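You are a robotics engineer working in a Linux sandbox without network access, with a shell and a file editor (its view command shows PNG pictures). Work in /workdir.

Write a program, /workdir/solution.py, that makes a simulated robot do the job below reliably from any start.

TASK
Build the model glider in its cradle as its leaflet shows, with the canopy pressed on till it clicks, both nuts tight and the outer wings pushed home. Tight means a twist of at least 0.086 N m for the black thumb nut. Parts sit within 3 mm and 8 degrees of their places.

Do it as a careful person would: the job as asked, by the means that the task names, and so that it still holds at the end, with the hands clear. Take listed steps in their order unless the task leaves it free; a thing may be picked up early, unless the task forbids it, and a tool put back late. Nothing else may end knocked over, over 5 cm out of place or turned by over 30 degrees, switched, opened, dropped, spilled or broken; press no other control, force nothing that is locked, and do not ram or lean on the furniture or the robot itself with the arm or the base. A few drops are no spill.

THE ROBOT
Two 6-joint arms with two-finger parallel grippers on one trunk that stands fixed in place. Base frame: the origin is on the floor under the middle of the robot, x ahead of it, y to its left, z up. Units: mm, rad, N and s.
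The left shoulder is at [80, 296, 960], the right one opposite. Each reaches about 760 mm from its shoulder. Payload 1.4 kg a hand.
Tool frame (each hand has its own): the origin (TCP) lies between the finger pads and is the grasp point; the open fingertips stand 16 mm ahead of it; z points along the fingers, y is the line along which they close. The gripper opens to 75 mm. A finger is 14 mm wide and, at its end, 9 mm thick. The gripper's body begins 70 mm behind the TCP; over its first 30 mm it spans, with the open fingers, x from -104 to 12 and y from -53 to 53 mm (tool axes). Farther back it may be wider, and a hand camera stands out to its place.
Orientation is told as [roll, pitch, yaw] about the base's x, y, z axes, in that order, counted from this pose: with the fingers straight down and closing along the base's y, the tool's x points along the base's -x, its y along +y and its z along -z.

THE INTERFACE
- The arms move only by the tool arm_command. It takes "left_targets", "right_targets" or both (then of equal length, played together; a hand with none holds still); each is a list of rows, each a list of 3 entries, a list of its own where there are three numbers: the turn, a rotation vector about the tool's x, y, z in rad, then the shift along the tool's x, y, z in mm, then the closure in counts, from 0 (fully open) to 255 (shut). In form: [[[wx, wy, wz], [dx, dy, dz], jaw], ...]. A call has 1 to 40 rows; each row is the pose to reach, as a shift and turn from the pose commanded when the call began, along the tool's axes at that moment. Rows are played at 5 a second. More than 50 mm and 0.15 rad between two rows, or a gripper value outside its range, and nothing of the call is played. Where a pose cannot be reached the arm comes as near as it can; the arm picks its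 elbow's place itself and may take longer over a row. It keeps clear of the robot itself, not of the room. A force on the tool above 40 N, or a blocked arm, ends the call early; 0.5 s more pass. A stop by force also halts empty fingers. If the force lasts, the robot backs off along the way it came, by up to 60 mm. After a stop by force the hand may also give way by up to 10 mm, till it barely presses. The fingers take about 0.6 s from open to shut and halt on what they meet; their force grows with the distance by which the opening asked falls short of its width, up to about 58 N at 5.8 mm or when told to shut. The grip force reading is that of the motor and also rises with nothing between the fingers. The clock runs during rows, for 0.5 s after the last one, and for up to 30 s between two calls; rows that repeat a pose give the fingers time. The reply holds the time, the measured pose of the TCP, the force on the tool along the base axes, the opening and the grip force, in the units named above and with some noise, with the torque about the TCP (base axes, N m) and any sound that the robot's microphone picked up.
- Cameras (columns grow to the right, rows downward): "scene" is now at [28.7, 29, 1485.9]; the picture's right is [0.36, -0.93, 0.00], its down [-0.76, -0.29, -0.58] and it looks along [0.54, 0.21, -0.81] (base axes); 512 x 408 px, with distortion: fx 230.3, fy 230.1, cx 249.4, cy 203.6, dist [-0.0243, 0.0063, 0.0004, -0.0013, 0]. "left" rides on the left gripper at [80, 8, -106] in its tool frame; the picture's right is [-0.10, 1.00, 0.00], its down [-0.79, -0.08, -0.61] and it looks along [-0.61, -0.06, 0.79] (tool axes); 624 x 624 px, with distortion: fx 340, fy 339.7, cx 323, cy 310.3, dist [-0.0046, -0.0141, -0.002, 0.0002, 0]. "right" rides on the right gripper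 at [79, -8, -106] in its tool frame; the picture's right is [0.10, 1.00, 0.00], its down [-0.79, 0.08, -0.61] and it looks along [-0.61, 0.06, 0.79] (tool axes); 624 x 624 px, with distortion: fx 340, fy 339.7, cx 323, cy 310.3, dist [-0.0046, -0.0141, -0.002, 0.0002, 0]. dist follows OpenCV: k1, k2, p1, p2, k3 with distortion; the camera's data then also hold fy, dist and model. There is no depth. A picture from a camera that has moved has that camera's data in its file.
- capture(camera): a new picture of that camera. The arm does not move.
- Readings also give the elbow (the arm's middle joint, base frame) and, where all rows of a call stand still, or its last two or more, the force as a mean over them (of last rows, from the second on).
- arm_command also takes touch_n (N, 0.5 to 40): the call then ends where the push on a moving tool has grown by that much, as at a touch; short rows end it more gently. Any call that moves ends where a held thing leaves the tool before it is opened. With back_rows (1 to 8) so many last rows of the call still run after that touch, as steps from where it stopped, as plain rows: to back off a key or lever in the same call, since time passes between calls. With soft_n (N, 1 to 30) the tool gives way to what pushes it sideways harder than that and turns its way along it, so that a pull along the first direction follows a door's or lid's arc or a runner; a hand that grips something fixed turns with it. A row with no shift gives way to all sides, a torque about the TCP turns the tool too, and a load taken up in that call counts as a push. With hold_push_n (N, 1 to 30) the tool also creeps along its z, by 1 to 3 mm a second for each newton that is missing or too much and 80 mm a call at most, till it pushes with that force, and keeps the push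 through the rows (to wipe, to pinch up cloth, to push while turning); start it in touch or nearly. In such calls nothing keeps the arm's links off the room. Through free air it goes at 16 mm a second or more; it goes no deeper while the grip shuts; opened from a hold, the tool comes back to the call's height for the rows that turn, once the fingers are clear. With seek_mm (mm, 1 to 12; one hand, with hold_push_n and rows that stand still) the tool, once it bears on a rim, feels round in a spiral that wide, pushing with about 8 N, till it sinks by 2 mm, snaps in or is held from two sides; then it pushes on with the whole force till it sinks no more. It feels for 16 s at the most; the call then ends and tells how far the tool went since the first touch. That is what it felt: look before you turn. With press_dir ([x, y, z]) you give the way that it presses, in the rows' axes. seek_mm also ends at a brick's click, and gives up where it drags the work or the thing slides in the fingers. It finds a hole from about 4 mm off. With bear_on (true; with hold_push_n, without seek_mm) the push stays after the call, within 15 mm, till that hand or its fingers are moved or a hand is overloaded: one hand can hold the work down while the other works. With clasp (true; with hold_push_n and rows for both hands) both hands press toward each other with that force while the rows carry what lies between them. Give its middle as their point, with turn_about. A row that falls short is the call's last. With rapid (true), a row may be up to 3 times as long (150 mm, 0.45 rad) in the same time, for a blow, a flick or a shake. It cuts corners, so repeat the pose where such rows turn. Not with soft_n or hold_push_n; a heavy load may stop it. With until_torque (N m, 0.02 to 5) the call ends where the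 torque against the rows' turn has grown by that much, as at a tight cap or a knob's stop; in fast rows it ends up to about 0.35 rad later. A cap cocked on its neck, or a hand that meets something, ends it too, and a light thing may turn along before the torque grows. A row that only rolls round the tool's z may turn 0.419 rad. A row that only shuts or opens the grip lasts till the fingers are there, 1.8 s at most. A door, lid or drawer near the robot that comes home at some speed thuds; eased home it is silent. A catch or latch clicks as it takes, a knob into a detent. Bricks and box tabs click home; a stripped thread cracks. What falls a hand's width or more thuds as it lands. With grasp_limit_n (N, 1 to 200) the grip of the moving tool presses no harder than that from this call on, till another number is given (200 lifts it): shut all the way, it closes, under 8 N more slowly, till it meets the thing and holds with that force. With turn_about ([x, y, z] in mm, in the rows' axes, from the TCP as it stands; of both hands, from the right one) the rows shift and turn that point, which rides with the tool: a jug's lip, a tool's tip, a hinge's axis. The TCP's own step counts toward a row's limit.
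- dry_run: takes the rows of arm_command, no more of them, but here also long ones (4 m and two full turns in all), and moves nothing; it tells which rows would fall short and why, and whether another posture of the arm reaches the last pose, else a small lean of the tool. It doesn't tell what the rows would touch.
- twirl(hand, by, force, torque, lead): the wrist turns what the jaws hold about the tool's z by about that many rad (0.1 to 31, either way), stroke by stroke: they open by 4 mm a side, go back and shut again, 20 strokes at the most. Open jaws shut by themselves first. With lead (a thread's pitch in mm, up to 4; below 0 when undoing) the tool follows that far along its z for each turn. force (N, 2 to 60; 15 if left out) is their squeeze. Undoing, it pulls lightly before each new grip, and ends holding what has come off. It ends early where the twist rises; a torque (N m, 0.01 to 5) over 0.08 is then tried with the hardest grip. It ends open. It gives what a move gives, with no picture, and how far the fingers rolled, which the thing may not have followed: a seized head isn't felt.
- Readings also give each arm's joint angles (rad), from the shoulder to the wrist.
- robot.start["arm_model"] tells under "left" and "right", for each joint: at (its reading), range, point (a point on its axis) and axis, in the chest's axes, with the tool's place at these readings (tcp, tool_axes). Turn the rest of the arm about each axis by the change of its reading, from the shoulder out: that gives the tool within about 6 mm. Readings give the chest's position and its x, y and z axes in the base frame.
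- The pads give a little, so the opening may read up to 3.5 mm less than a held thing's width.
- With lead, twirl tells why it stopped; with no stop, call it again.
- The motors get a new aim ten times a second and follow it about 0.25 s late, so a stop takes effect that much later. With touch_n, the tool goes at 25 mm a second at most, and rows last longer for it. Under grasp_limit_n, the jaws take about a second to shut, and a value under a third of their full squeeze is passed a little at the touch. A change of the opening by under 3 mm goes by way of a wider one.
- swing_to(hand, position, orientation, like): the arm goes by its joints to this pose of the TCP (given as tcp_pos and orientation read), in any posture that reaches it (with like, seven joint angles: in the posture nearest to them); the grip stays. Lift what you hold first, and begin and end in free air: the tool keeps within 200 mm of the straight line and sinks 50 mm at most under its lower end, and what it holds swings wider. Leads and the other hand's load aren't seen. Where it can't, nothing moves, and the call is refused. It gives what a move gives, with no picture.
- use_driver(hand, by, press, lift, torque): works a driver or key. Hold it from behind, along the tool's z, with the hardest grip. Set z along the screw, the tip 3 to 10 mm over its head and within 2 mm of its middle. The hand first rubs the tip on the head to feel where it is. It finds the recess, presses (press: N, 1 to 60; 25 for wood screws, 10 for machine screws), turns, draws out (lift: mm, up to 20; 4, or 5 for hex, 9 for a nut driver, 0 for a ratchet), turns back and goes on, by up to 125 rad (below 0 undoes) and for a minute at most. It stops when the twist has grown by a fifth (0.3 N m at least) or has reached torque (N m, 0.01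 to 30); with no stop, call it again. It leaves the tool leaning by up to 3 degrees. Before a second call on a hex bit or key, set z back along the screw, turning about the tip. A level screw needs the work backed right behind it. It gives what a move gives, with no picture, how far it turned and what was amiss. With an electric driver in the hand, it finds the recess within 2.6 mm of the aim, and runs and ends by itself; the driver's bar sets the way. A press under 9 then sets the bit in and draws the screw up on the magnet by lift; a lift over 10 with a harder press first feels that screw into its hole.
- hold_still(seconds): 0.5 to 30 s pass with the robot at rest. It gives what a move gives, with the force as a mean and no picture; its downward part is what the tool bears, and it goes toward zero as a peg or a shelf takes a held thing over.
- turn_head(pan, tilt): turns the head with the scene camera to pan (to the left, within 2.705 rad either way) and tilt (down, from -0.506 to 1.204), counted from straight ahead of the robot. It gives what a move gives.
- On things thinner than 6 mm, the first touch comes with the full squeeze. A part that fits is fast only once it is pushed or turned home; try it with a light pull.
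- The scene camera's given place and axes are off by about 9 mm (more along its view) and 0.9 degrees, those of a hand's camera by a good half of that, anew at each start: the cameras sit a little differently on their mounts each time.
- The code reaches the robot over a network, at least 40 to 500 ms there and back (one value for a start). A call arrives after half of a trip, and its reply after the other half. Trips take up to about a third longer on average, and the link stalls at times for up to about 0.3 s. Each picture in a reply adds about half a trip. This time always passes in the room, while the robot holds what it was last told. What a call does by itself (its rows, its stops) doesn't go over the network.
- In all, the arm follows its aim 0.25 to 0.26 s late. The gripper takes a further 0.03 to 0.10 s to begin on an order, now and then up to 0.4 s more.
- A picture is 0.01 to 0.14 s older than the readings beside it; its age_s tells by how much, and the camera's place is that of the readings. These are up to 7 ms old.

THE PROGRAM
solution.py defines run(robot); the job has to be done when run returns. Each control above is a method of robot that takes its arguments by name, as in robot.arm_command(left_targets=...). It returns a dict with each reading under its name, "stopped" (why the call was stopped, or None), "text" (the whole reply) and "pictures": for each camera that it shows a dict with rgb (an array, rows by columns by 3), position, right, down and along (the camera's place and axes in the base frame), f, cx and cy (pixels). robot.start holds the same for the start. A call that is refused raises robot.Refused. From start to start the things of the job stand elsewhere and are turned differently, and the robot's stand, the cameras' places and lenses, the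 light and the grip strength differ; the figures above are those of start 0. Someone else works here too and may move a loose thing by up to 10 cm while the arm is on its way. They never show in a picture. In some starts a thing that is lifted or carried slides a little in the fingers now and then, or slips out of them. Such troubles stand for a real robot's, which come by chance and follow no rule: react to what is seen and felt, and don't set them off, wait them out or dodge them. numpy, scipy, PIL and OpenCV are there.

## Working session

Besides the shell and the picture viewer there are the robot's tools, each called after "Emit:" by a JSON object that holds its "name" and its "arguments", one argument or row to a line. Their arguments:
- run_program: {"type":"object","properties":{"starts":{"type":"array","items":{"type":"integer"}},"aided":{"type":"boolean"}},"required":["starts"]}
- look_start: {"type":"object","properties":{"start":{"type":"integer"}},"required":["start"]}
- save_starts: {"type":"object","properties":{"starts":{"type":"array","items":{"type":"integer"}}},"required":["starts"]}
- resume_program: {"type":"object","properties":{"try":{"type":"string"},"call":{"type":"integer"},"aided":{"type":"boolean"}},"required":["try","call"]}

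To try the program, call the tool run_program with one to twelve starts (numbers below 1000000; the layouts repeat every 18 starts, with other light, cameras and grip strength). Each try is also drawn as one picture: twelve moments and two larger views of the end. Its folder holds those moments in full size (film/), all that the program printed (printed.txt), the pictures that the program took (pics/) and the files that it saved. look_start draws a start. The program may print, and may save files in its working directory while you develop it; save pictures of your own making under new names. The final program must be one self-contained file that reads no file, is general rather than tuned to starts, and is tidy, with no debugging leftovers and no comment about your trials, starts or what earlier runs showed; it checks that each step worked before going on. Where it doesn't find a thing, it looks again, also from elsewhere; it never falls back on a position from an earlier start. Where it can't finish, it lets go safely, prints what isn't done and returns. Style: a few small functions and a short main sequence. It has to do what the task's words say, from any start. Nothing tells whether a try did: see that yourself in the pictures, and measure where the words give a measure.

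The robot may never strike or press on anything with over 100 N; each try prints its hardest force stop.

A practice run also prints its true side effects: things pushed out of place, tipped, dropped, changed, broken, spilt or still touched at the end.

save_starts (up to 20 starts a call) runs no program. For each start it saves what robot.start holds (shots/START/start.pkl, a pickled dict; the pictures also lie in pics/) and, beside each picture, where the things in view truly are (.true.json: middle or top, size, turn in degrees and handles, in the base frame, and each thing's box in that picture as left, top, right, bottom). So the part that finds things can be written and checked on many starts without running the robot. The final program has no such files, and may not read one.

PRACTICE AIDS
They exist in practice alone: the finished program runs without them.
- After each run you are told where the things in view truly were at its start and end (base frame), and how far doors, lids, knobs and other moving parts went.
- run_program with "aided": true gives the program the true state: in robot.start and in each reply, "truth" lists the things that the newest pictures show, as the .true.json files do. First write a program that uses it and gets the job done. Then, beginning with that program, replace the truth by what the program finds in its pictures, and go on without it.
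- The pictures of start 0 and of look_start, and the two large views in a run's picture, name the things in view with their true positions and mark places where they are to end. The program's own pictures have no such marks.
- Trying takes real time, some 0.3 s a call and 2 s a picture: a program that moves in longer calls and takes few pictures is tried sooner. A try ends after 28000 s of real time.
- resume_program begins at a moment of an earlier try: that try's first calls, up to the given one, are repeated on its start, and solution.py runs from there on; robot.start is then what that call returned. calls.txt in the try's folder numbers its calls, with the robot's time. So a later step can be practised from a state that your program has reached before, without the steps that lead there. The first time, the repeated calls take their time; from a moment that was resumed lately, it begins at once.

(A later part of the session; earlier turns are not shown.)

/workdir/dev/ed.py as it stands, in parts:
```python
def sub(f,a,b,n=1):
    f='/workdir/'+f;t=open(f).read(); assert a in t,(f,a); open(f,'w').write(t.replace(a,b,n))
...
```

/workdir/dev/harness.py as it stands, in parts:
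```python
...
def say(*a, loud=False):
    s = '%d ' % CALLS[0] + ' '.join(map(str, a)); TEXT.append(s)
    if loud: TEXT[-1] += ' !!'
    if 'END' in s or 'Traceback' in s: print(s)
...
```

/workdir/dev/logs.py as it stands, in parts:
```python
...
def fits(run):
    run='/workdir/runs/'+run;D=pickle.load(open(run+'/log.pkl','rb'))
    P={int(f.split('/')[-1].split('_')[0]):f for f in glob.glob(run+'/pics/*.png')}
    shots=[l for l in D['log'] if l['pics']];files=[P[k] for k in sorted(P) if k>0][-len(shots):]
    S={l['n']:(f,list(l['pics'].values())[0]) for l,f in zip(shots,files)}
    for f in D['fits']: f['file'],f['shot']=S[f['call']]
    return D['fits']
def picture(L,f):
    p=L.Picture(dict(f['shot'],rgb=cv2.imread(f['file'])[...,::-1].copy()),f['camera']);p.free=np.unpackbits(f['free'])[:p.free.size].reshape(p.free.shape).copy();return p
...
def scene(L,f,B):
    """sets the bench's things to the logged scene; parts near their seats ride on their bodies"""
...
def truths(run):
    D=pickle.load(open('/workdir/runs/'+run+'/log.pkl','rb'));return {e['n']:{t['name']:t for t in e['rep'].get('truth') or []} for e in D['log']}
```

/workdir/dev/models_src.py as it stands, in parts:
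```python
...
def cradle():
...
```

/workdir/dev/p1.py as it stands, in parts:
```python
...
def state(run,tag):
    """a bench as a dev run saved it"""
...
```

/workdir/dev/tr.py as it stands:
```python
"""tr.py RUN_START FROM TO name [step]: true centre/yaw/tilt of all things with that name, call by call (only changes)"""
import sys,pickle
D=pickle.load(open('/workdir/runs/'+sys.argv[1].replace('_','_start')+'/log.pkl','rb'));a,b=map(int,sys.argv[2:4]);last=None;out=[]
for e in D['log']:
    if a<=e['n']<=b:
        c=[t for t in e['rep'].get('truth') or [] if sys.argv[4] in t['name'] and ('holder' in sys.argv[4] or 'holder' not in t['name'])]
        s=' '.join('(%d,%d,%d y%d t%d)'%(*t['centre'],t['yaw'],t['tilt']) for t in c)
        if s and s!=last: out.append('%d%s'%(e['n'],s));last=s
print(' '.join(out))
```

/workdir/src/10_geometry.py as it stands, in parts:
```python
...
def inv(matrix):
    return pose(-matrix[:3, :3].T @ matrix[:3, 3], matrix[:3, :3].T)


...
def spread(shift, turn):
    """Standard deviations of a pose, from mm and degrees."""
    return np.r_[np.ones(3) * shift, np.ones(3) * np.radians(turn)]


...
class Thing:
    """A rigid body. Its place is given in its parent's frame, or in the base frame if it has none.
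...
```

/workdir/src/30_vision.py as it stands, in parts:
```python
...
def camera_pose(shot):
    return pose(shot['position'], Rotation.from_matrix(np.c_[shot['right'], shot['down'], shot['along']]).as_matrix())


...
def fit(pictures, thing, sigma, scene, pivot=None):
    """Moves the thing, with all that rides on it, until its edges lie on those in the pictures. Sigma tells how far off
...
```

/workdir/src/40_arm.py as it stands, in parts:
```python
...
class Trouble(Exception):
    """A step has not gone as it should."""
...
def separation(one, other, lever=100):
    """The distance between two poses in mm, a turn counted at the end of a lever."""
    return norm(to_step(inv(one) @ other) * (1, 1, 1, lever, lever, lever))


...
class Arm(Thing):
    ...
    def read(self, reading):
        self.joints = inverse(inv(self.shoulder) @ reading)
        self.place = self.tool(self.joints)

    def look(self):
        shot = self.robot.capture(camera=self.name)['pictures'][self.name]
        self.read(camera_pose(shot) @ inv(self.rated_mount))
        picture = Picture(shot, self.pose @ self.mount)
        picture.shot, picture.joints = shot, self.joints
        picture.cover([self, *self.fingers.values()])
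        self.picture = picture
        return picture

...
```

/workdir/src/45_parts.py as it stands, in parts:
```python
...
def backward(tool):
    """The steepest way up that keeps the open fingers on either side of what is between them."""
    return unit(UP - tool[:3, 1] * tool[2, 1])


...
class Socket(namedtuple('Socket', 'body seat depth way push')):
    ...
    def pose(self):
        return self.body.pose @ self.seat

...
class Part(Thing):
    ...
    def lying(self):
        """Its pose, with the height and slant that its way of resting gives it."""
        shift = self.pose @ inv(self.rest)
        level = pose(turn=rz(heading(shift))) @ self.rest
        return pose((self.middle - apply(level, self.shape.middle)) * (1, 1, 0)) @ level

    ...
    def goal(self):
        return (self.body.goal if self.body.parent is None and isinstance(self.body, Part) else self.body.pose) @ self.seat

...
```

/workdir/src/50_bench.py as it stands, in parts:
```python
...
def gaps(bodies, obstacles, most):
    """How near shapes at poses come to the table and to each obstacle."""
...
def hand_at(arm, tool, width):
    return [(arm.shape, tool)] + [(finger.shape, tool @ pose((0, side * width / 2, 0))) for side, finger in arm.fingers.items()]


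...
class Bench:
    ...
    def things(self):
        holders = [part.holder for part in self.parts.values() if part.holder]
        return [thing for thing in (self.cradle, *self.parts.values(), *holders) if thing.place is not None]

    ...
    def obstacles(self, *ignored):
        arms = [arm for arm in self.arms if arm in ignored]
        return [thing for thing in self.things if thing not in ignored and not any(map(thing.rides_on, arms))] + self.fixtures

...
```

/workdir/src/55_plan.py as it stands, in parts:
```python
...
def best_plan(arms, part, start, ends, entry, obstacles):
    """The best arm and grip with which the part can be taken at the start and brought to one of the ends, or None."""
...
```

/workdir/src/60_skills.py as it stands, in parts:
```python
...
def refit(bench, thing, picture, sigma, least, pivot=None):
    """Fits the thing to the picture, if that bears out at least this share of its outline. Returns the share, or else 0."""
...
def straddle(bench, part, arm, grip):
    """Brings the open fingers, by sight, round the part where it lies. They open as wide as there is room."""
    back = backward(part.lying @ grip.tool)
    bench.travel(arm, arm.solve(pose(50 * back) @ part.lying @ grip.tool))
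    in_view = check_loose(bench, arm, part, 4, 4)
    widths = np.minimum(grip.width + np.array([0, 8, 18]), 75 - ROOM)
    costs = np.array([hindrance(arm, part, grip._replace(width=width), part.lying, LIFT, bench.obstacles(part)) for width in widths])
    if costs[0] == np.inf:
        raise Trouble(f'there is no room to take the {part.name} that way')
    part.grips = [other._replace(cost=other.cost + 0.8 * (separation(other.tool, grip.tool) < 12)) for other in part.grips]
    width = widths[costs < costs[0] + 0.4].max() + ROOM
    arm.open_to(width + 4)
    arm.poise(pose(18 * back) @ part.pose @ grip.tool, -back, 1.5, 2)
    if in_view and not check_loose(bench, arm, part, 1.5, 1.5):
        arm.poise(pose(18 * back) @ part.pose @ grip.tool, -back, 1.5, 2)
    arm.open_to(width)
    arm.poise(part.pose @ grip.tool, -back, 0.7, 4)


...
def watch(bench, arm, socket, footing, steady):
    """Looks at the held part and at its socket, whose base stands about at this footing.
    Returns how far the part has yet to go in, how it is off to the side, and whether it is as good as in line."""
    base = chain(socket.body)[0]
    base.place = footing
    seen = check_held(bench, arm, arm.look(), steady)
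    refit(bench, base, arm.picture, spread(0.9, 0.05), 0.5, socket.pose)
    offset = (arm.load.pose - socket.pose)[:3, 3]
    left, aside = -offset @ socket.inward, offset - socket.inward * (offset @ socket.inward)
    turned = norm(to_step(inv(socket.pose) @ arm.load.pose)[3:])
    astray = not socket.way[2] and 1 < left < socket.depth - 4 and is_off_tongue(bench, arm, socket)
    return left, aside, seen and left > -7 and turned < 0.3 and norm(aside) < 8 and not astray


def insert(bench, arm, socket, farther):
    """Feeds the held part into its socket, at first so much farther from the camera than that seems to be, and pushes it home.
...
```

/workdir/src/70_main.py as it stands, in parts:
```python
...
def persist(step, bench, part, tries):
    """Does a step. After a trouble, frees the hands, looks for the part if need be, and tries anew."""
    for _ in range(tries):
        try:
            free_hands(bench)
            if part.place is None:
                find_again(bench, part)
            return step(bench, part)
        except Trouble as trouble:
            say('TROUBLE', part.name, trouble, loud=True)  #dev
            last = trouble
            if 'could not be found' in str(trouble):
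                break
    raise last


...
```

```bash
cd /workdir; export OMP_NUM_THREADS=1; cat > /tmp/w1.py <<'E'
import sys,glob,re,pickle; sys.path.insert(0,'/workdir/dev')
import p1,logs,numpy as np
L=p1.L;np.set_printoptions(suppress=True,linewidth=170,precision=1)
TN={'fin':'blue fin','green wing':'green outer wing','red wing':'red outer wing','tailplane':'orange tailplane','wing centre':'white wing centre','fuselage':'white fuselage'}
for d in sorted(glob.glob('/workdir/runs/034_start*')+glob.glob('/workdir/runs/032_start*'))[int(sys.argv[1])::2]:
    run=d.split('/')[-1];N=open(d+'/notes.txt').read()
    pecks={int(n):name for n,name in re.findall(r'^(\d+) PECK (\D+?) \[',N,re.M)}
    F=logs.fits(run);T=logs.truths(run);B=p1.state(run.replace('_start','_'),'surveyed');cnt={}
    for i,f in enumerate(F):
        name=pecks.get(f['at'])
        if f['name']!='cradle' or not name or f['q']>=0.5 or name not in TN or name=='fuselage': continue
        cnt[name]=cnt.get(name,0)+1
        if cnt[name]>(14 if '191' in run else 3): continue
        logs.scene(L,f,B);part=B.parts[name];part.parent=None;part.place=f['scene'][name]
        # the scene holds the moved cradle: shift back to where it was before
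        B.cradle.place=f['before'];pic=logs.picture(L,f);sock=part.goal
        t=T[f['at']]
        if TN[name] not in t or 'white fuselage' not in t: continue
        true=np.array(t[TN[name]]['centre'])-t['white fuselage']['centre']
        fus=B.parts['fuselage']
        def rel(): return B.cradle.pose[:3,:3].T@(part.middle-fus.middle)-true
        r0=rel();q=L.fit([pic],B.cradle,L.spread(3,0.1),B.things,sock)
        print(run[-3:],f['at'],name[:5],'q%.2f'%f['q'],r0,'-> q%.2f'%q,rel(),flush=True)
E
python3 /tmp/w1.py 0 > /tmp/o0 2>&1 & python3 /tmp/w1.py 1 > /tmp/o1 2>&1; wait; cat /tmp/o0 /tmp/o1 | sort | awk '{print}' | cut -c1-100 | head -120
```

```text
162 969 green q0.34 [-0.1 -5.1 -0.8] -> q0.70 [ 0.6 -1.2 -1.1]
162 973 green q0.34 [-1.3 -5.1 -0.7] -> q0.70 [-0.2 -1.2 -1.1]
163 1057 green q0.28 [-0.5 -5.7  0.3] -> q0.59 [-0.2 -2.2 -1.8]
163 1061 green q0.28 [-0.6 -5.5 -0.2] -> q0.61 [-0.3 -1.9 -2.4]
164 1687 green q0.33 [ 1.2 -2.4  1.6] -> q0.50 [ 0.2  0.5 -0.9]
164 1689 green q0.47 [ 0.6 -0.5  1.8] -> q0.60 [0.5 1.9 0.3]
164 1705 green q0.44 [0.1 0.9 1.4] -> q0.50 [-0.4 -1.2  3.1]
164 1760 red w q0.49 [ 0.3  1.6 -3.1] -> q0.50 [ 0.5 -1.  -2.2]
164 1782 red w q0.48 [1.2 2.9 1.1] -> q0.48 [1.7 1.7 0.2]
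164 777 wing  q0.49 [ 0.5 -0.1  0.2] -> q0.51 [-2.1 -0.7  1.9]
164 779 wing  q0.50 [ 1.  -0.9  0.6] -> q0.52 [-1.9 -0.9  2.1]
164 781 wing  q0.45 [-0.1 -1.2 -0.4] -> q0.52 [-2.5 -1.1  1.4]
165 1547 fin q0.47 [-1.7  0.9  0.3] -> q0.60 [-1.7  0.5 -1. ]
166 850 green q0.36 [-0.8 -3.6 -0.8] -> q0.59 [ 0.4  0.1 -0.9]
166 858 green q0.33 [-0.8 -5.7 -0.3] -> q0.57 [ 0.6 -0.9 -1.7]
166 862 green q0.23 [-1.  -6.1 -0.6] -> q0.52 [ 0.5 -1.6 -1.7]
166 918 red w q0.49 [ 0.5  0.5 -0.1] -> q0.49 [0.5 1.2 0.1]
166 920 red w q0.45 [ 1.3 -0.3 -0.4] -> q0.45 [1.2 0.7 0.1]
166 922 red w q0.45 [ 0.8 -0.5  0.2] -> q0.45 [0.3 0.6 0.5]
167 1124 green q0.48 [-0.5 -5.4 -0.1] -> q0.50 [ 1.3 -2.  -0.7]
167 1219 red w q0.47 [ 0.4 -1.2 -0.8] -> q0.59 [0.2 0.  0.2]
168 328 tailp q0.47 [-1.4 -0.8 -2. ] -> q0.57 [ 0.4 -0.7 -2.2]
168 745 fin q0.45 [ 1.1  2.4 -1.5] -> q0.64 [-1.1 -0.3 -1. ]
169 1394 fin q0.41 [-0.4  2.4  0.5] -> q0.64 [-3.3  0.3 -0.9]
169 1527 green q0.28 [-0.5 -5.7 -0.8] -> q0.77 [ 1.1 -0.4 -2.4]
169 1529 green q0.29 [-0.8 -5.3 -0.6] -> q0.76 [ 1.1 -0.4 -2. ]
169 1531 green q0.29 [-1.  -4.9 -1.4] -> q0.75 [ 1.   0.4 -2.6]
169 1566 red w q0.49 [0.4 0.7 1.3] -> q0.51 [ 0.4 -1.2  0.9]
169 1568 red w q0.44 [0.6 1.2 1.2] -> q0.48 [ 0.7 -1.   0.8]
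170 1050 red w q0.46 [1.5 3.6 0.4] -> q0.47 [ 0.9  1.  -1.1]
170 1052 red w q0.43 [1.4 4.3 0.5] -> q0.43 [ 1.5  0.9 -1.5]
170 1082 red w q0.49 [0.6 4.4 0.1] -> q0.50 [ 1.4  1.6 -0.7]
170 919 fin q0.40 [3.5 0.3 0. ] -> q0.63 [-0.9  1.9 -0.5]
170 929 fin q0.34 [ 3.9  1.5 -1.1] -> q0.64 [-1.1  2.1 -1.1]
171 1193 red w q0.49 [ 0.7  2.1 -1.1] -> q0.49 [-0.2  0.4 -1.7]
171 1201 red w q0.44 [ 0.5  4.8 -1. ] -> q0.45 [ 0.2  0.9 -2. ]
171 1203 red w q0.42 [ 0.5  3.7 -0.9] -> q0.43 [ 0.3  0.1 -1.9]
171 343 wing  q0.50 [ 0.1 -1.2  0. ] -> q0.51 [-0.2 -0.5  0.5]
171 345 wing  q0.47 [ 0.2 -2.4 -0.6] -> q0.48 [ 0.2 -1.5 -0.2]
171 347 wing  q0.48 [ 0.1 -1.5 -0.7] -> q0.48 [ 0.3 -0.8 -0.6]
172 368 wing  q0.50 [-0.6  0.8 -1.5] -> q0.50 [ 0.1  0.7 -0.7]
172 833 red w q0.49 [-1.9  0.7  0.8] -> q0.50 [-0.6  2.2  0.8]
172 839 red w q0.48 [-0.4  1.8  0.2] -> q0.50 [ 0.5 -0.6  0.1]
172 843 red w q0.35 [-0.3  2.5  0.6] -> q0.48 [-0.2 -0.9 -0.2]
173 377 tailp q0.50 [ 1.8 -0.2 -0.5] -> q0.55 [1.1 0.2 0.5]
173 857 fin q0.30 [ 6.8 -1.5 -0.9] -> q0.64 [ 2.2 -0.5 -1.3]
173 870 fin q0.30 [ 6.9 -0.3 -1.7] -> q0.68 [ 1.8 -0.1 -1.3]
173 952 fin q0.29 [ 6.6 -3.1  0.6] -> q0.62 [ 1.2 -0.8 -1.2]
184 845 green q0.24 [-0.7 -6.2  1.2] -> q0.58 [ 0.3 -2.1 -1. ]
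184 847 green q0.23 [-1.  -6.3  0.4] -> q0.58 [ 0.3 -1.9 -1.9]
184 849 green q0.24 [-1.  -6.3  0.5] -> q0.52 [ 0.2 -1.7 -1.8]
184 880 red w q0.48 [ 0.9  2.5 -0.9] -> q0.49 [ 1.8  1.4 -0.6]
184 882 red w q0.41 [ 0.9  1.2 -0.9] -> q0.41 [ 1.7  0.4 -1.1]
185 860 red w q0.48 [0.9 1.4 2.5] -> q0.49 [ 0.8 -0.3  1.2]
185 876 red w q0.43 [0.7 0.9 1.2] -> q0.43 [ 1.  -0.7  0.2]
185 896 red w q0.48 [ 0.6 -1.  -0.4] -> q0.51 [ 0.5 -0.5 -0.1]
186 841 green q0.25 [-0.1 -7.3 -1.6] -> q0.47 [ 0.8 -3.4 -3. ]
186 879 red w q0.39 [ 0.7 -1.4  1.5] -> q0.43 [ 0.7 -0.1  1.9]
186 881 red w q0.35 [ 0.6 -0.1  1.3] -> q0.44 [-0.3 -1.3 -0.6]
186 883 red w q0.39 [ 0.7 -0.3  1. ] -> q0.40 [-0.1 -0.5 -0.8]
187 1012 green q0.29 [-0.5 -5.4  1.1] -> q0.73 [ 1.2 -1.2 -0.6]
187 1014 green q0.28 [-0.5 -5.3  0.4] -> q0.65 [ 1.4 -0.6 -1.7]
187 1016 green q0.23 [-0.8 -5.6  0.4] -> q0.68 [ 1.3 -0.4 -1.4]
187 1052 red w q0.46 [1.2 3.7 1.3] -> q0.48 [ 1.8  0.9 -0.1]
187 919 fin q0.30 [ 1.2 -0.9  1.2] -> q0.67 [-0.9 -0.1 -1. ]
188 1002 red w q0.47 [1.1 1.9 0.8] -> q0.48 [ 1.6  0.8 -1.7]
188 1004 red w q0.48 [1.5 2.1 1.2] -> q0.48 [ 1.7  1.  -1.4]
188 1006 red w q0.48 [0.8 3.3 0.6] -> q0.48 [ 1.9  0.8 -2. ]
188 857 fin q0.26 [ 3.9 -1.5  0.3] -> q0.71 [-0.5  0.3 -0.9]
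188 861 fin q0.26 [ 3.5 -0.7  0.8] -> q0.68 [-1.2  0.5 -0.5]
188 863 fin q0.22 [ 5.  -0.4  0.3] -> q0.66 [-0.2  1.4 -0.7]
189 851 red w q0.27 [ 0.9  5.2 -0.2] -> q0.47 [ 0.6  0.4 -2. ]
189 853 red w q0.29 [1.2 5.6 1.3] -> q0.47 [ 0.5  1.  -0.4]
189 855 red w q0.26 [ 0.9  5.3 -0.2] -> q0.50 [-0.1  1.9 -3.5]
190 349 wing  q0.47 [-1.8  2.2  0.3] -> q0.57 [ 1.1 -0.2  0.4]
190 351 wing  q0.47 [-3.4  2.5  0.1] -> q0.59 [-0.4  0.3 -0. ]
190 359 wing  q0.45 [-2.1  2.6 -0.8] -> q0.56 [ 0.8  0.4 -0.9]
190 808 green q0.48 [-0.5 -2.1  1.5] -> q0.50 [-0.5 -0.8  0.5]
190 810 green q0.45 [-0.1 -2.1  1.8] -> q0.44 [0.  1.2 0.9]
190 812 green q0.42 [-0.6 -3.   2. ] -> q0.43 [-0.3 -0.2  1. ]
190 853 red w q0.47 [-0.6  0.2  2.4] -> q0.49 [-0.3 -0.6  1.2]
190 855 red w q0.45 [-0.1  1.8  1.8] -> q0.46 [0.1 1.  2.3]
190 857 red w q0.48 [-0.   1.2  2.2] -> q0.51 [-0.4  0.9  1.9]
191 1253 green q0.49 [-2.5 -6.2 -2.2] -> q0.66 [-0.  -1.6 -2.2]
191 753 fin q0.22 [11.3 -4.5  0.1] -> q0.28 [12.8 -0.  -1. ]
191 755 fin q0.25 [ 7.6 -2.4 -0.9] -> q0.77 [ 1.1  0.3 -1.5]
191 757 fin q0.25 [ 9.6 -2.7 -1.6] -> q0.73 [ 2.3 -0.5 -1.9]
191 759 fin q0.23 [ 7.1 -1.6 -1.8] -> q0.73 [ 2.1 -0.1 -1.8]
191 761 fin q0.31 [ 5.9 -3.  -0.6] -> q0.71 [ 2.  -0.3 -0.6]
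191 763 fin q0.43 [ 6.2 -2.1 -1.6] -> q0.69 [ 2.2  0.2 -1.6]
191 765 fin q0.20 [ 6.6 -2.6 -1.4] -> q0.70 [ 1.6 -0.5 -1.7]
191 769 fin q0.15 [ 8.4 -3.8 -1.5] -> q0.71 [ 2.2 -0.6 -1.6]
191 773 fin q0.25 [ 7.6 -3.2 -1.2] -> q0.73 [ 2.3 -0.6 -1.4]
191 777 fin q0.25 [ 8.8 -4.3 -0.6] -> q0.71 [ 2.5 -0.  -1.3]
191 828 fin q0.22 [10.9 -5.4  0.8] -> q0.30 [ 3.  -4.4 -2.7]
191 830 fin q0.21 [ 9.7 -2.6  0.3] -> q0.64 [ 0.5  0.2 -1.6]
191 832 fin q0.23 [ 9.5 -4.5  0.4] -> q0.76 [ 1.2 -0.5 -0.9]
191 834 fin q0.22 [ 9.7 -3.4 -0.8] -> q0.71 [ 0.3 -0.5 -1.8]
192 1040 red w q0.49 [-0.9  1.4 -0.5] -> q0.49 [-0.2 -0.8  0.1]
192 1050 red w q0.49 [-0.8  4.4 -0.4] -> q0.51 [ 0.   1.5 -1.2]
192 374 tailp q0.50 [ 0.6  0.9 -0.3] -> q0.50 [ 0.3  0.5 -0.2]
192 946 green q0.30 [ 0.8 -1.3  0.5] -> q0.37 [ 0.1  1.1 -1. ]
192 948 green q0.30 [ 0.5 -1.3  1. ] -> q0.39 [-0.3  0.9 -0.6]
192 950 green q0.30 [ 1.3 -0.5  0.1] -> q0.36 [ 0.3  1.9 -1.7]
193 371 wing  q0.49 [ 1.3 -0.3 -1.5] -> q0.49 [-0.1  0.7 -0.8]
193 373 wing  q0.49 [ 1.1 -0.8 -0.7] -> q0.50 [ 0.1  0.9 -0.1]
193 375 wing  q0.47 [ 1.4 -0.4 -0.5] -> q0.49 [1.  0.2 0.8]
193 988 red w q0.39 [0.2 0.2 0.6] -> q0.43 [ 1.2 -1.3  0.7]
193 990 red w q0.48 [0.3 0.7 0.5] -> q0.49 [-0.1 -1.1  1.3]
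193 992 red w q0.47 [0.2 0.9 0.2] -> q0.49 [-0.1 -1.7  1.5]
194 252 tailp q0.43 [-3.2  0.4 -0.1] -> q0.53 [-0.4  1.   0.1]
194 254 tailp q0.44 [-3.2  0.1 -0.5] -> q0.56 [-0.1  0.7  0.1]
194 256 tailp q0.45 [-2.6 -0.1 -1.7] -> q0.55 [ 0.5  0.5 -1.2]
194 726 green q0.50 [-3.1  0.4 -1.2] -> q0.50 [-1.   0.1 -1. ]
194 728 green q0.46 [-1.1  0.5 -0.6] -> q0.48 [ 0.1 -0.6 -0.5]
194 730 green q0.48 [-0.6  0.2 -1.2] -> q0.48 [ 0.1  0.5 -0.8]
194 780 red w q0.25 [-1.7  5.1  0.4] -> q0.46 [ 0.2 -0.  -1.3]
194 782 red w q0.19 [-1.6  5.3  0.8] -> q0.52 [ 0.2  0.4 -1.2]
194 784 red w q0.21 [-1.5  5.9  0.1] -> q0.53 [ 0.2  0.9 -1.8]
195 298 tailp q0.48 [-3.   0.4 -1. ] -> q0.60 [-0.5  0.7 -0.5]
```

```bash
cd /workdir; export OMP_NUM_THREADS=1; cat > /tmp/w2.py <<'E'
import sys; sys.path.insert(0,'/workdir/dev')
import p1,logs,numpy as np
L=p1.L;np.set_printoptions(suppress=True,linewidth=170,precision=1)
for run,ats in (('034_188',(273,276,279,282)),('034_184',(361,))):
  F=logs.fits(run.replace('_','_start'))
  for at in ats:
    f=[f for f in F if f['at']==at and f['name']=='wing centre'][-1]
    B=p1.state(run,'tailplane');p=B.parts['wing centre'];rel=L.inv(p.lying)@p.holder.pose
    p.place=f['before'];p.holder.place=p.lying@rel
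    P=L.best_plan(B.arms,p,p.lying,p.goal@p.seatings,p.entry,B.obstacles(p))
    for k in ('before','pose'):
        p.place=f[k];p.holder.place=p.lying@rel;obs=B.obstacles(p);tool=p.lying@P.grip.tool
        g=np.min([L.gaps(L.hand_at(P.arm,L.pose(s[2]*L.backward(tool))@tool,P.grip.width+8),[L.Thing('self',p.shape,p.lying),*obs],10) for s in L.LIFT],axis=0)
        print(run,at,P.arm.name,k,{n:round(x,1) for n,x in zip(['table','self',*[o.name for o in obs]],g) if x<6})
E
python3 /tmp/w2.py; grep -c "no room" runs/03[024]_start*/notes.txt runs/029_start*/notes.txt | grep -v ":0"; grep -h "no room" runs/03[024]_start*/notes.txt runs/029_start*/notes.txt | cut -d' ' -f3-4 | sort | uniq -c
```

```text
034_188 273 left before {'self': np.float64(4.3), "tailplane's holder": np.float64(1.5), "wing centre's holder": np.float64(1.8)}
034_188 273 left pose {'self': np.float64(4.3), "tailplane's holder": np.float64(0.7), "wing centre's holder": np.float64(1.8)}
034_188 276 right before {'self': np.float64(4.3), "tailplane's holder": np.float64(1.6), "wing centre's holder": np.float64(1.8)}
034_188 276 right pose {'self': np.float64(4.3), "tailplane's holder": np.float64(0.2), "wing centre's holder": np.float64(1.8)}
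034_188 279 left before {'self': np.float64(4.3), "tailplane's holder": np.float64(2.1), "wing centre's holder": np.float64(1.8)}
034_188 279 left pose {'self': np.float64(4.3), "tailplane's holder": np.float64(0.7), "wing centre's holder": np.float64(1.8)}
034_188 282 right before {'self': np.float64(4.3), "tailplane's holder": np.float64(1.4), "wing centre's holder": np.float64(1.8)}
034_188 282 right pose {'self': np.float64(4.3), "tailplane's holder": np.float64(0.6), "wing centre's holder": np.float64(1.8)}
034_184 361 left before {'self': np.float64(4.3), "tailplane's holder": np.float64(2.2), "wing centre's holder": np.float64(1.9)}
034_184 361 left pose {'self': np.float64(4.3), "tailplane's holder": np.float64(-1.1), "wing centre's holder": np.float64(1.9)}
runs/030_start148/notes.txt:3
runs/032_start167/notes.txt:1
runs/032_start170/notes.txt:1
runs/034_start184/notes.txt:1
runs/034_start188/notes.txt:6
      1 there is
      2 weight there
      9 wing centre
```

```bash
cd /workdir; export OMP_NUM_THREADS=1; awk '$1>=780 && $1<=935' runs/034_start195/notes.txt | grep -E "!!|FIT green|shut" | cut -c1-150 | head -90; python3 dev/tr.py 034_195 790 850 "green outer"
```

```text
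783 FIT green wing q0.71 at [384.4 56.3 819.0] [7.5 -0.3 1.1] moved [0.3 -2.2 -2.8] [-2.6 1.2 -0.1]
783 PECK green wing [-0.8 0.5 -3.7] st 0 left 32.7  !!
785 FIT green wing q0.71 at [385.3 53.1 822.4] [7.3 -0.0 1.0] moved [0.2 -2.3 -2.9] [-2.6 1.1 -0.1]
785 PECK green wing [0.0 -0.0 0.0] st 0 left 30.0  !!
787 FIT green wing q0.73 at [385.4 51.3 823.3] [7.2 0.5 1.1] moved [0.2 -2.3 -2.8] [-2.6 1.3 -0.0]
787 PECK green wing [0.0 -0.2 1.5] st 0 left 28.7  !!
789 FIT green wing q0.74 at [384.2 48.9 820.3] [7.1 0.9 0.8] moved [0.4 -2.1 -2.9] [-2.7 1.7 -0.0]
789 PECK green wing [-1.0 0.2 -1.5] st 0 left 25.5  !!
791 FIT green wing q0.71 at [384.9 46.8 822.1] [7.4 -0.3 1.0] moved [0.2 -2.3 -2.9] [-2.7 1.1 -0.1]
791 PECK green wing [0.5 -0.1 0.8] st 0 left 23.5  !!
793 FIT green wing q0.70 at [384.6 45.2 822.0] [7.4 0.2 0.9] moved [0.2 -2.3 -2.9] [-2.6 1.2 -0.1]
793 PECK green wing [-0.3 -0.1 0.6] st 1 left 22.4  !!
795 FIT green wing q0.71 at [384.5 43.4 820.8] [7.2 1.0 1.1] moved [0.4 -2.1 -2.9] [-2.8 1.8 -0.0]
795 PECK green wing [-0.5 0.0 -0.2] st 0 left 19.7  !!
797 FIT green wing q0.71 at [384.3 40.4 821.4] [7.5 -0.0 0.9] moved [0.3 -2.2 -2.8] [-2.7 1.5 -0.0]
797 PECK green wing [-0.1 -0.1 0.6] st 0 left 16.8  !!
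799 FIT green wing q0.68 at [383.6 37.4 821.3] [7.2 0.3 1.0] moved [0.3 -2.2 -2.8] [-2.7 1.5 -0.0]
799 PECK green wing [-0.6 -0.1 0.6] st 0 left 14.3  !!
801 FIT green wing q0.64 at [384.2 33.7 821.6] [7.3 -0.4 1.1] moved [0.2 -2.3 -2.8] [-2.7 1.1 -0.1]
801 PECK green wing [-1.2 -0.6 4.4] st 0 left 11.7 ASTRAY !!
807 FIT green wing q0.31 at [385.6 -7.5 874.2] [9.7 -0.7 -0.2] moved [1.5 -1.2 -1.1] [-0.4 0.6 -1.2]
807 FIT green wing q0.72 at [385.9 -13.3 878.0] [3.3 1.2 1.0] moved [0.3 -5.4 -6.6] [-6.8 2.4 0.1]
807 FIT green wing q0.76 at [386.0 -12.8 878.0] [3.2 2.2 0.9] moved [0.4 -5.7 5.2] [7.4 3.5 -0.1]
807 FIT green wing q0.22 at [385.9 -9.6 873.4] [5.6 -1.6 0.7] moved [0.5 1.8 -19.3] [-18.9 -0.5 -0.8]
807 FIT green wing q0.29 at [385.3 -9.6 884.8] [-9.7 0.8 0.6] moved [-0.5 -0.5 4.6] [8.7 2.2 -0.4]
807 FIT green wing q0.43 at [384.6 19.3 852.6] [50.9 -0.0 -1.4] moved [2.5 2.8 5.8] [12.1 1.9 -2.1]
807 FIT green wing q0.10 at [385.3 -4.8 900.4] [-30.8 -1.2 0.2] moved [0.1 1.5 3.4] [4.9 0.2 -0.3]
807 FIT green wing q0.42 at [384.0 16.1 855.2] [51.4 0.7 -1.0] moved [1.8 9.9 -0.7] [-4.6 2.4 -1.4]
807 FIT green wing q0.65 at [384.9 -10.7 876.1] [4.9 1.4 0.2] moved [0.5 -3.1 3.9] [-5.3 2.6 -0.7]
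807 FIT green wing q0.76 at [386.0 -12.7 877.9] [3.2 2.1 0.9] moved [0.4 -3.2 14.9] [7.4 3.5 -0.0]
807 FIT green wing q0.34 at [385.6 -4.0 871.7] [5.8 1.5 0.3] moved [1.3 4.8 -10.8] [-18.7 2.5 -0.5]
807 FIT green wing q0.36 at [384.6 -1.0 872.3] [4.4 1.6 0.5] moved [-0.8 12.6 21.9] [22.9 3.0 -0.4]
807 FIT green wing q0.43 at [384.6 19.6 852.3] [51.1 -0.2 -1.5] moved [2.5 -1.9 14.5] [12.3 1.7 -2.2]
807 FIT green wing q0.11 at [385.2 -7.7 901.8] [-40.0 -1.3 0.4] moved [-0.0 -1.5 0.1] [-4.4 0.0 -0.2]
807 FIT green wing q0.44 at [384.6 19.8 852.2] [51.3 -0.1 -1.5] moved [2.7 6.5 3.2] [-4.7 1.9 -2.2]
807 FIT green wing q0.12 at [386.6 -5.4 852.1] [11.9 -1.4 1.3] moved [0.0 0.0 -0.1] [1.7 -0.2 0.2]
807 FIT green wing q0.33 at [384.7 -4.7 871.2] [-3.5 0.7 0.5] moved [-0.7 7.8 7.9] [0.7 2.0 -0.4]
807 FIT green wing q0.12 at [386.3 3.2 844.8] [28.6 -0.8 1.9] moved [-0.8 -2.4 3.4] [4.1 0.2 0.8]
807 FIT green wing q0.25 at [385.0 -11.8 875.8] [-15.8 -0.9 0.4] moved [-0.3 5.4 4.4] [2.7 0.4 -0.4]
807 FIT green wing q0.45 at [384.1 31.6 843.0] [51.3 0.0 -1.3] moved [1.9 5.0 14.0] [12.5 1.8 -1.9]
807 FIT green wing q0.24 at [386.1 -15.7 878.1] [-25.8 0.0 1.2] moved [-0.9 8.0 1.8] [9.8 1.7 0.3]
807 FIT green wing q0.33 at [384.1 32.0 842.8] [52.2 0.1 -1.1] moved [2.0 10.4 1.5] [-3.8 1.9 -1.9]
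811 FIT green wing q0.74 at [383.9 57.5 819.6] [7.0 0.7 1.2] moved [-0.1 0.1 -0.1] [-0.0 0.1 0.1]
811 PECK green wing [-1.0 0.4 -3.1] st 0 left 33.3  !!
813 FIT green wing q0.75 at [384.9 55.6 820.4] [7.2 0.5 1.2] moved [-0.1 0.1 0.1] [0.1 0.3 0.1]
813 PECK green wing [0.4 0.3 -2.2] st 0 left 31.3  !!
815 FIT green wing q0.72 at [384.3 53.7 819.9] [7.0 0.4 1.2] moved [-0.0 0.0 -0.0] [-0.0 0.2 0.1]
815 PECK green wing [-0.4 0.3 -2.2] st 0 left 29.4  !!
817 FIT green wing q0.75 at [384.8 52.3 819.3] [7.3 0.4 1.3] moved [-0.0 0.1 0.1] [0.0 0.4 0.1]
817 PECK green wing [0.1 0.3 -2.5] st 1 left 28.2  !!
819 FIT green wing q0.74 at [384.8 50.4 818.3] [7.0 0.6 1.0] moved [0.0 0.2 -0.1] [-0.1 0.5 0.1]
819 PECK green wing [0.3 0.4 -3.4] st 0 left 25.8  !!
821 FIT green wing q0.76 at [385.0 47.3 821.3] [2.8 0.9 1.2] moved [0.3 -0.5 -4.0] [-4.5 1.0 0.0]
821 PECK green wing [0.0 0.0 -0.1] st 0 left 23.6  !!
823 FIT green wing q0.59 at [384.7 49.6 816.8] [7.1 -0.2 0.6] moved [0.3 1.4 -4.4] [-4.7 0.6 -0.6]
823 FIT green wing q0.70 at [385.5 47.9 818.0] [5.7 0.1 1.2] moved [0.4 0.0 -5.3] [-6.1 0.9 -0.1]
823 PECK green wing [-0.5 0.4 -3.0] st 1 left 25.6  !!
825 FIT green wing q0.60 at [386.5 49.9 817.7] [7.6 0.1 1.5] moved [0.4 1.3 -4.5] [-4.9 0.5 -0.6]
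825 FIT green wing q0.74 at [387.2 48.3 818.8] [6.3 0.4 2.1] moved [0.3 0.1 -5.3] [-6.2 0.8 0.0]
825 PECK green wing [1.3 0.3 -2.2] st 2 left 26.0  !!
827 FIT green wing q0.38 at [386.7 51.0 816.5] [10.3 0.4 1.4] moved [0.5 0.4 -0.5] [-2.2 0.9 -0.2]
827 FIT green wing q0.71 at [386.9 49.4 817.5] [6.3 0.3 1.7] moved [0.3 0.0 -5.3] [-6.2 0.7 0.0]
827 PECK green wing [1.6 0.3 -2.3] st 3 left 25.5  !!
829 FIT green wing q0.69 at [386.5 49.7 817.5] [4.9 0.2 1.0] moved [0.2 0.5 -2.0] [-2.7 0.1 -0.1]
829 FIT green wing q0.70 at [386.5 49.7 817.5] [4.8 0.2 1.0] moved [0.2 0.6 -2.1] [-2.7 0.1 -0.2]
829 PECK green wing [1.3 0.3 -2.4] st 4 left 25.7  !!
831 FIT green wing q0.36 at [384.5 49.2 813.8] [9.9 0.4 1.1] moved [-0.0 -1.1 0.2] [-0.4 0.4 -0.2]
831 FIT green wing q0.70 at [385.0 50.2 817.6] [3.8 0.0 1.2] moved [0.2 1.5 -5.1] [-6.6 0.0 -0.1]
831 PECK green wing [-0.2 0.3 -2.3] st 5 left 26.3  !!
833 FIT green wing q0.63 at [386.6 49.6 817.9] [3.9 -0.2 1.4] moved [-0.1 -0.0 -2.8] [-3.7 0.0 -0.0]
833 FIT green wing q0.64 at [386.6 49.3 818.0] [3.8 -0.1 1.3] moved [-0.0 -0.3 -2.9] [-3.7 0.1 -0.0]
833 PECK green wing [1.4 0.3 -1.9] st 6 left 25.8  !!
835 FIT green wing q0.45 at [386.0 51.7 813.5] [11.7 0.0 1.5] moved [-0.1 -0.1 0.1] [-0.0 0.4 0.4]
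835 FIT green wing q0.75 at [385.9 51.1 817.9] [5.1 -0.3 1.5] moved [-0.3 1.3 -5.1] [-6.6 0.0 0.4]
835 PECK green wing [0.7 0.3 -2.1] st 7 left 27.2  !!
837 FIT green wing q0.73 at [386.9 48.2 821.0] [7.7 -0.4 1.0] moved [0.1 0.0 -0.2] [-0.3 0.1 -0.2]
837 PECK green wing [0.1 0.0 -0.2] st 8 left 22.7  !!
844 FIT green wing q0.63 at [386.2 27.1 847.7] [7.7 -0.1 1.4] moved [-0.9 -0.5 0.3] [0.3 -0.4 0.4]
844 FIT green wing q0.63 at [386.1 26.9 847.8] [7.6 -0.3 1.6] moved [-1.3 -0.7 0.3] [0.3 -0.6 0.6]
844 TROUBLE green wing the green wing has slid in the fingers !!
848 FIT green wing q0.64 at [265.4 27.1 867.2] [-26.2 5.4 -9.5] moved [-0.5 -0.4 -0.0] [-0.3 -0.7 0.4]
848 FIT green wing q0.68 at [265.3 26.7 867.8] [-26.3 5.9 -9.9] moved [-0.3 -1.0 0.3] [-0.4 -0.2 -0.1]
860 FIT green wing q0.45 at [266.9 31.0 759.4] [0.1 -0.1 -10.8] moved [-1.3 -2.0 1.5] [0.0 -0.1 -0.3]
860 FIT green wing q0.70 at [273.1 38.3 748.9] [4.0 3.2 -10.0] moved [0.0 0.0 0.0] [0.0 0.0 0.0]
862 FIT green wing q0.97 at [268.6 26.0 762.0] [0.3 -0.1 -11.0] moved [0.6 -7.1 4.5] [0.3 -0.1 -0.4]
863 PLAN green wing right 1.7 [0 36 14 8 -8 89]  !!
865 FIT green wing q0.96 at [266.7 26.3 763.2] [0.4 0.1 -10.8] moved [-2.1 0.4 5.8] [0.4 0.1 0.1]
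868 FIT green wing q0.92 at [266.2 26.8 763.1] [0.5 0.1 -10.8] moved [-0.5 0.5 5.9] [0.5 0.1 0.0]
871 shut 56.0 r z775.0 err [-0.4 -1.0 -2.3] rot [-0.4 -0.0 0.2] lag [-0.8 -1.0 -2.4] F [1 1 1] T [-0.07 0.01 0.01] dj [-1 3 5 -5 3 -3] w54.7
874 FIT green wing q0.86 at [265.9 28.2 794.2] [1.0 0.1 -11.3] moved [0.3 -0.8 1.2] [0.4 0.1 -0.5]
790(389,131,835 y-90 t7) 792(388,130,835 y-90 t7) 794(388,128,833 y-89 t7) 796(388,125,834 y-90 t7) 798(388,122,834 y-90 t7) 800(388,118,834 y-89 t7) 802(388,118,835 y-89 t7) 803(386,154,837 y-89 t6) 804(385,154,841 y-89 t6) 805(385,155,867 y-89 t6) 806(388,74,886 y-90 t3) 808(387,147,857 y-89 t6) 809(387,147,832 y-89 t6) 810(387,143,831 y-89 t6) 812(388,141,832 y-89 t7) 814(387,139,832 y-89 t6) 816(388,138,831 y-89 t7) 818(388,135,830 y-90 t6) 820(388,133,827 y-89 t2) 822(389,132,828 y-89 t5) 824(389,133,829 y-88 t6) 826(390,134,828 y-89 t6) 828(390,134,826 y-89 t4) 830(389,134,824 y-89 t3) 832(389,134,825 y-89 t3) 834(389,135,826 y-89 t4) 836(390,131,833 y-90 t7) 838(391,132,833 y-89 t7) 840(392,165,834 y-90 t6) 841(390,164,836 y-89 t6) 842(389,168,863 y-89 t6) 843(389,112,859 y-90 t6) 845(388,111,866 y-90 t6) 846(390,113,891 y-90 t7) 847(282,105,829 y-100 t28) 849(288,114,764 y-102 t3) 850(288,113,764 y-102 t3)
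```

```bash
cd /workdir; export OMP_NUM_THREADS=1; grep -l Traceback runs/0{27,28,29,30,31,32,33,34}_start*/notes.txt; python3 - <<'E'
import sys; sys.path.insert(0,'dev')
from ed import *
sub('src/60_skills.py',"""    refit(bench, base, arm.picture, spread(0.9, 0.05), 0.5, socket.pose)
""","""    if not refit(bench, base, arm.picture, spread(0.9, 0.05), 0.5, socket.pose):
        refit(bench, base, arm.picture, spread(3, 0.1), 0.55, socket.pose)
""")
sub('src/40_arm.py',"""        shot = self.robot.capture(camera=self.name)['pictures'][self.name]
        self.read(camera_pose(shot) @ inv(self.rated_mount))
""","""        \"\"\"Takes a picture with the hand's camera, and takes it anew while the arm still sways.\"\"\"
        for _ in range(3):
            before, shot = self.pose, self.robot.capture(camera=self.name)['pictures'][self.name]
            self.read(camera_pose(shot) @ inv(self.rated_mount))
            if separation(before, self.pose, 0) < 3:
                break
""")
sub('src/50_bench.py',"""        holders = [part.holder for part in self.parts.values() if part.holder]
""","""        \"\"\"All whose place is known. Once the tailplane is on, the rack that it shared goes by the wing centre alone.\"\"\"
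        holders = [part.holder for part in self.parts.values() if part.holder and not (part.name == 'tailplane' and part.parent is part.body)]
""")
sub('src/60_skills.py',"""    if costs[0] == np.inf:
        raise Trouble(f'there is no room to take the {part.name} that way')
    part.grips = [other._replace(cost=other.cost + 0.8 * (separation(other.tool, grip.tool) < 12)) for other in part.grips]
""","""    part.grips = [other._replace(cost=other.cost + 0.8 * (separation(other.tool, grip.tool) < 12)) for other in part.grips]
    if costs[0] == np.inf:
        raise Trouble(f'there is no room to take the {part.name} that way')
""")
sub('src/70_main.py',"""            say('TROUBLE', part.name, trouble, loud=True)  #dev
""","""            say('TROUBLE', part.name, trouble, loud=True)  #dev
            print(f'Trouble with the {part.name}: {trouble}.')
""")
E
grep -n "holder" src/60_skills.py src/55_plan.py | cut -c1-200 | head -40; awk '$1>=975 && $1<=1002' runs/034_start191/notes.txt | cut -c1-150 | head -40
```

```text
src/60_skills.py:14:    """Notes just where a loose part lies, with its holder, if the picture shows it about where it was."""
src/60_skills.py:16:    holders = [part.holder] if part.on_holder else []
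src/60_skills.py:17:    for holder in holders:
src/60_skills.py:18:        holder.put(holder.pose, part)
src/60_skills.py:21:    for holder in holders:
src/60_skills.py:22:        holder.put(part.lying @ holder.place, None)
src/60_skills.py:175:    elif not part.on_holder:
src/60_skills.py:365:    """Puts the held fin into that slot of its holder."""
src/60_skills.py:367:    slot = min((pose(), pose(SPARE_SLOT)), key=lambda slot: separation(fin.holder.pose @ slot, site.pose))
src/60_skills.py:368:    fin.holder.anchor = fin.holder.place
src/60_skills.py:369:    put_in(bench, arm, Socket(fin.holder, slot, fin.depth, DOWNWARD, 0))
src/60_skills.py:371:    fin.place = fin.holder.pose @ slot
src/60_skills.py:372:    fin.holder.place = fin.lying @ inv(slot)
src/60_skills.py:390:    """Sets the held part down, on the table or on its holder."""
src/60_skills.py:393:    if part.name == 'fin' and part.on_holder:
src/60_skills.py:404:    """Slides a holder a little way, by the part that stands in it."""
src/60_skills.py:405:    shift, in_holder = (goal - part.pose)[:3, 3] * (1, 1, 0), inv(part.lying) @ part.holder.pose
src/60_skills.py:410:    part.holder.place = part.lying @ in_holder
src/55_plan.py:29:    weights = np.array([1, 1, *(1 if way is not LIFT or (part.holder and 'holder' in thing.name) else 4 for thing in near)])
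src/55_plan.py:76:    spare = [Thing('fin', fin.shape, fin.holder.pose @ pose(SPARE_SLOT))] if parts.index(part) < parts.index(fin) else []
src/55_plan.py:99:    if part.name == 'fin' and part.on_holder:
src/55_plan.py:101:        return [part.holder.pose @ pose(SPARE_SLOT)] + [
src/55_plan.py:102:            where for where in nudged if gaps([(part.holder.shape, where)], bench.obstacles(part, part.holder), 5)[1:].min() > 2]
src/55_plan.py:103:    if part.name == 'tailplane' and part.on_holder:
src/55_plan.py:105:        others = bench.obstacles(part, part.holder, bench.parts['wing centre'].holder)
src/55_plan.py:106:        places = [part.holder.pose @ pose(turn=rz(yaw)) @ pose(shift) for yaw, shift in shifts]
src/55_plan.py:109:    slots = [part.holder.pose @ pose(slot) for slot in ((0, 0, 0), SPARE_SLOT)] if part.name == 'fin' else []
src/55_plan.py:127:    later, dragged = when_due(bench, part), part.name == 'tailplane' and part.on_holder
src/55_plan.py:128:    overhung = not part.holder and gaps([(part.shape, raised(part.lying, height)) for height in (25, 50)], later, 5)[1:].min() < 5
src/55_plan.py:130:    if direct and direct.cost < (4.5 if not part.on_holder else 2.2 if part.name == 'fin' else AWKWARD):
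975 FIT fin q0.78 at [536.3 155.7 766.1] [0.3 0.1 11.5] moved [-0.1 -0.4 0.3] [-0.9 -0.0 -0.7]
975 FIT fin's holder q0.72 at [554.8 78.5 758.6] [0.4 -0.2 11.7] moved [0.7 1.7 -0.4] [0.0 -0.0 0.0]
975 PECK fin [-2.2 -1.0 -0.0] st 0 left 6.9  !!
976 stir l z813.5 err [0.2 -1.5 1.7] rot [-0.2 -0.2 -0.2] lag [-1.1 1.2 -2.6] F [3 -0 -1] T [-0.01 0.05 -0.02] dj [1 3 6 -5 3 1] w4.4
977 FIT fin q0.77 at [536.5 155.0 762.4] [0.2 -0.2 11.6] moved [-0.7 -0.5 -0.7] [-1.1 0.0 -0.7]
977 FIT fin's holder q0.71 at [555.1 77.8 759.0] [0.5 -0.2 11.7] moved [1.1 1.1 0.0] [0.0 -0.0 -0.0]
977 PECK fin [-2.4 -1.1 -0.0] st 0 left 2.9  !!
979 open l z813.5  lag [0.5 0.1 0.1] F [0 -0 0] T [-0.02 0.01 -0.03] dj [1 1 -3 2 -1 -1] w15.6
980 lift l z819.7 err [0.2 0.4 -1.8] rot [-0.0 0.3 0.1] lag [0.6 -0.5 5.0] F [-1 0 1] T [0.01 0.03 0.03] dj [-1 -11 1 1 2 -2] w15.6
981 lift l z844.5 err [0.2 0.1 1.0] rot [0.1 0.3 -0.0] lag [0.5 -0.7 4.0] F [-2 2 0] T [-0.03 0.01 0.01] dj [-2 -8 4 -6 4 -1] w15.6
983 FIT fin q0.70 at [539.6 155.9 759.2] [0.6 -0.1 11.5] moved [0.8 -0.3 -0.8] [0.6 0.0 -0.2]
983 STOPOVER fin left 1.1 [521.5 66.3 760.0 0.0 0.0 0.2] !!
985 FIT fin q0.83 at [540.8 156.2 757.3] [0.7 -0.1 11.7] moved [1.1 0.2 -2.6] [0.7 -0.1 0.2]
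987 poise l z813.8 err [0.5 -0.2 -0.6] rot [-0.3 0.2 -0.0] lag [-1.9 0.6 -4.6] F [0 -1 -0] T [0.01 0.05 0.00] dj [-2 4 11 -8 7 0] w36.2
988 FIT fin q0.78 at [540.0 154.0 756.9] [0.8 -0.1 11.5] moved [-0.8 -2.3 -3.0] [0.8 0.0 -0.2]
990 poise l z795.7 err [0.1 0.3 -0.4] rot [-0.1 0.2 -0.0] lag [-1.8 0.3 -4.9] F [0 0 1] T [0.03 0.03 -0.02] dj [-1 4 12 -11 3 1] w32.0
991 shut 6.0 l z794.3 err [0.4 0.3 -1.8] rot [-0.1 0.0 0.1] lag [-2.0 0.3 -3.6] F [0 0 1] T [-0.02 -0.01 -0.01] dj [-1 4 5 -2 2 -1] w5.2
992 lift l z800.4 err [-1.1 0.4 -1.8] rot [0.1 0.6 -0.1] lag [0.4 -0.7 3.3] F [0 -1 -2] T [0.01 -0.02 -0.01] dj [-2 -10 7 -5 4 1] w5.2
993 lift l z824.2 err [-0.3 -0.1 -0.0] rot [0.1 0.2 -0.2] lag [1.0 -0.7 5.3] F [-0 0 -0] T [-0.01 0.02 0.01] dj [-1 -10 -1 1 3 3] w5.2
994 FIT fin q0.81 at [540.1 154.2 787.6] [0.5 -0.1 10.3] moved [0.2 -0.3 0.8] [-0.5 -0.3 -1.1]
994 outlook (0, 0, 25) -0.89
996 FIT fin q0.83 at [550.5 80.3 803.0] [0.9 1.6 12.2] moved [0.2 -0.1 0.8] [-0.5 -0.1 -0.3]
996 FIT fin's holder q0.01 at [555.5 74.4 759.0] [-0.0 0.0 11.5] moved [-0.5 -0.9 -1.0] [-0.0 0.0 0.0]
996 FIT fin's holder q0.17 at [551.6 72.2 758.9] [-0.2 -0.0 12.9] moved [-5.3 -3.3 -1.3] [-0.2 -0.0 1.4]
996 TROUBLE fin the fin's holder does not show in its place !!
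997 lift l z817.7 err [-26.1 9.9 -29.7] rot [2.9 5.9 -0.1] lag [23.4 -13.0 33.0] F [-33 19 -7] T [-0.03 0.00 -0.04] dj [-3 19 -150 17 4 4] w5.2
998 DIVERGED [-2 -23 -85 -14 3 2] !!
999 outlook (0, 0, 25) -0.89
1001 FIT fin q0.79 at [539.9 154.5 807.5] [-0.1 0.1 11.6] moved [0.2 0.0 0.7] [-0.6 -0.2 -0.2]
1001 FIT fin's holder q0.91 at [556.9 78.4 757.4] [0.4 -0.3 11.6] moved [0.9 3.3 -2.4] [0.4 -0.3 0.1]
```

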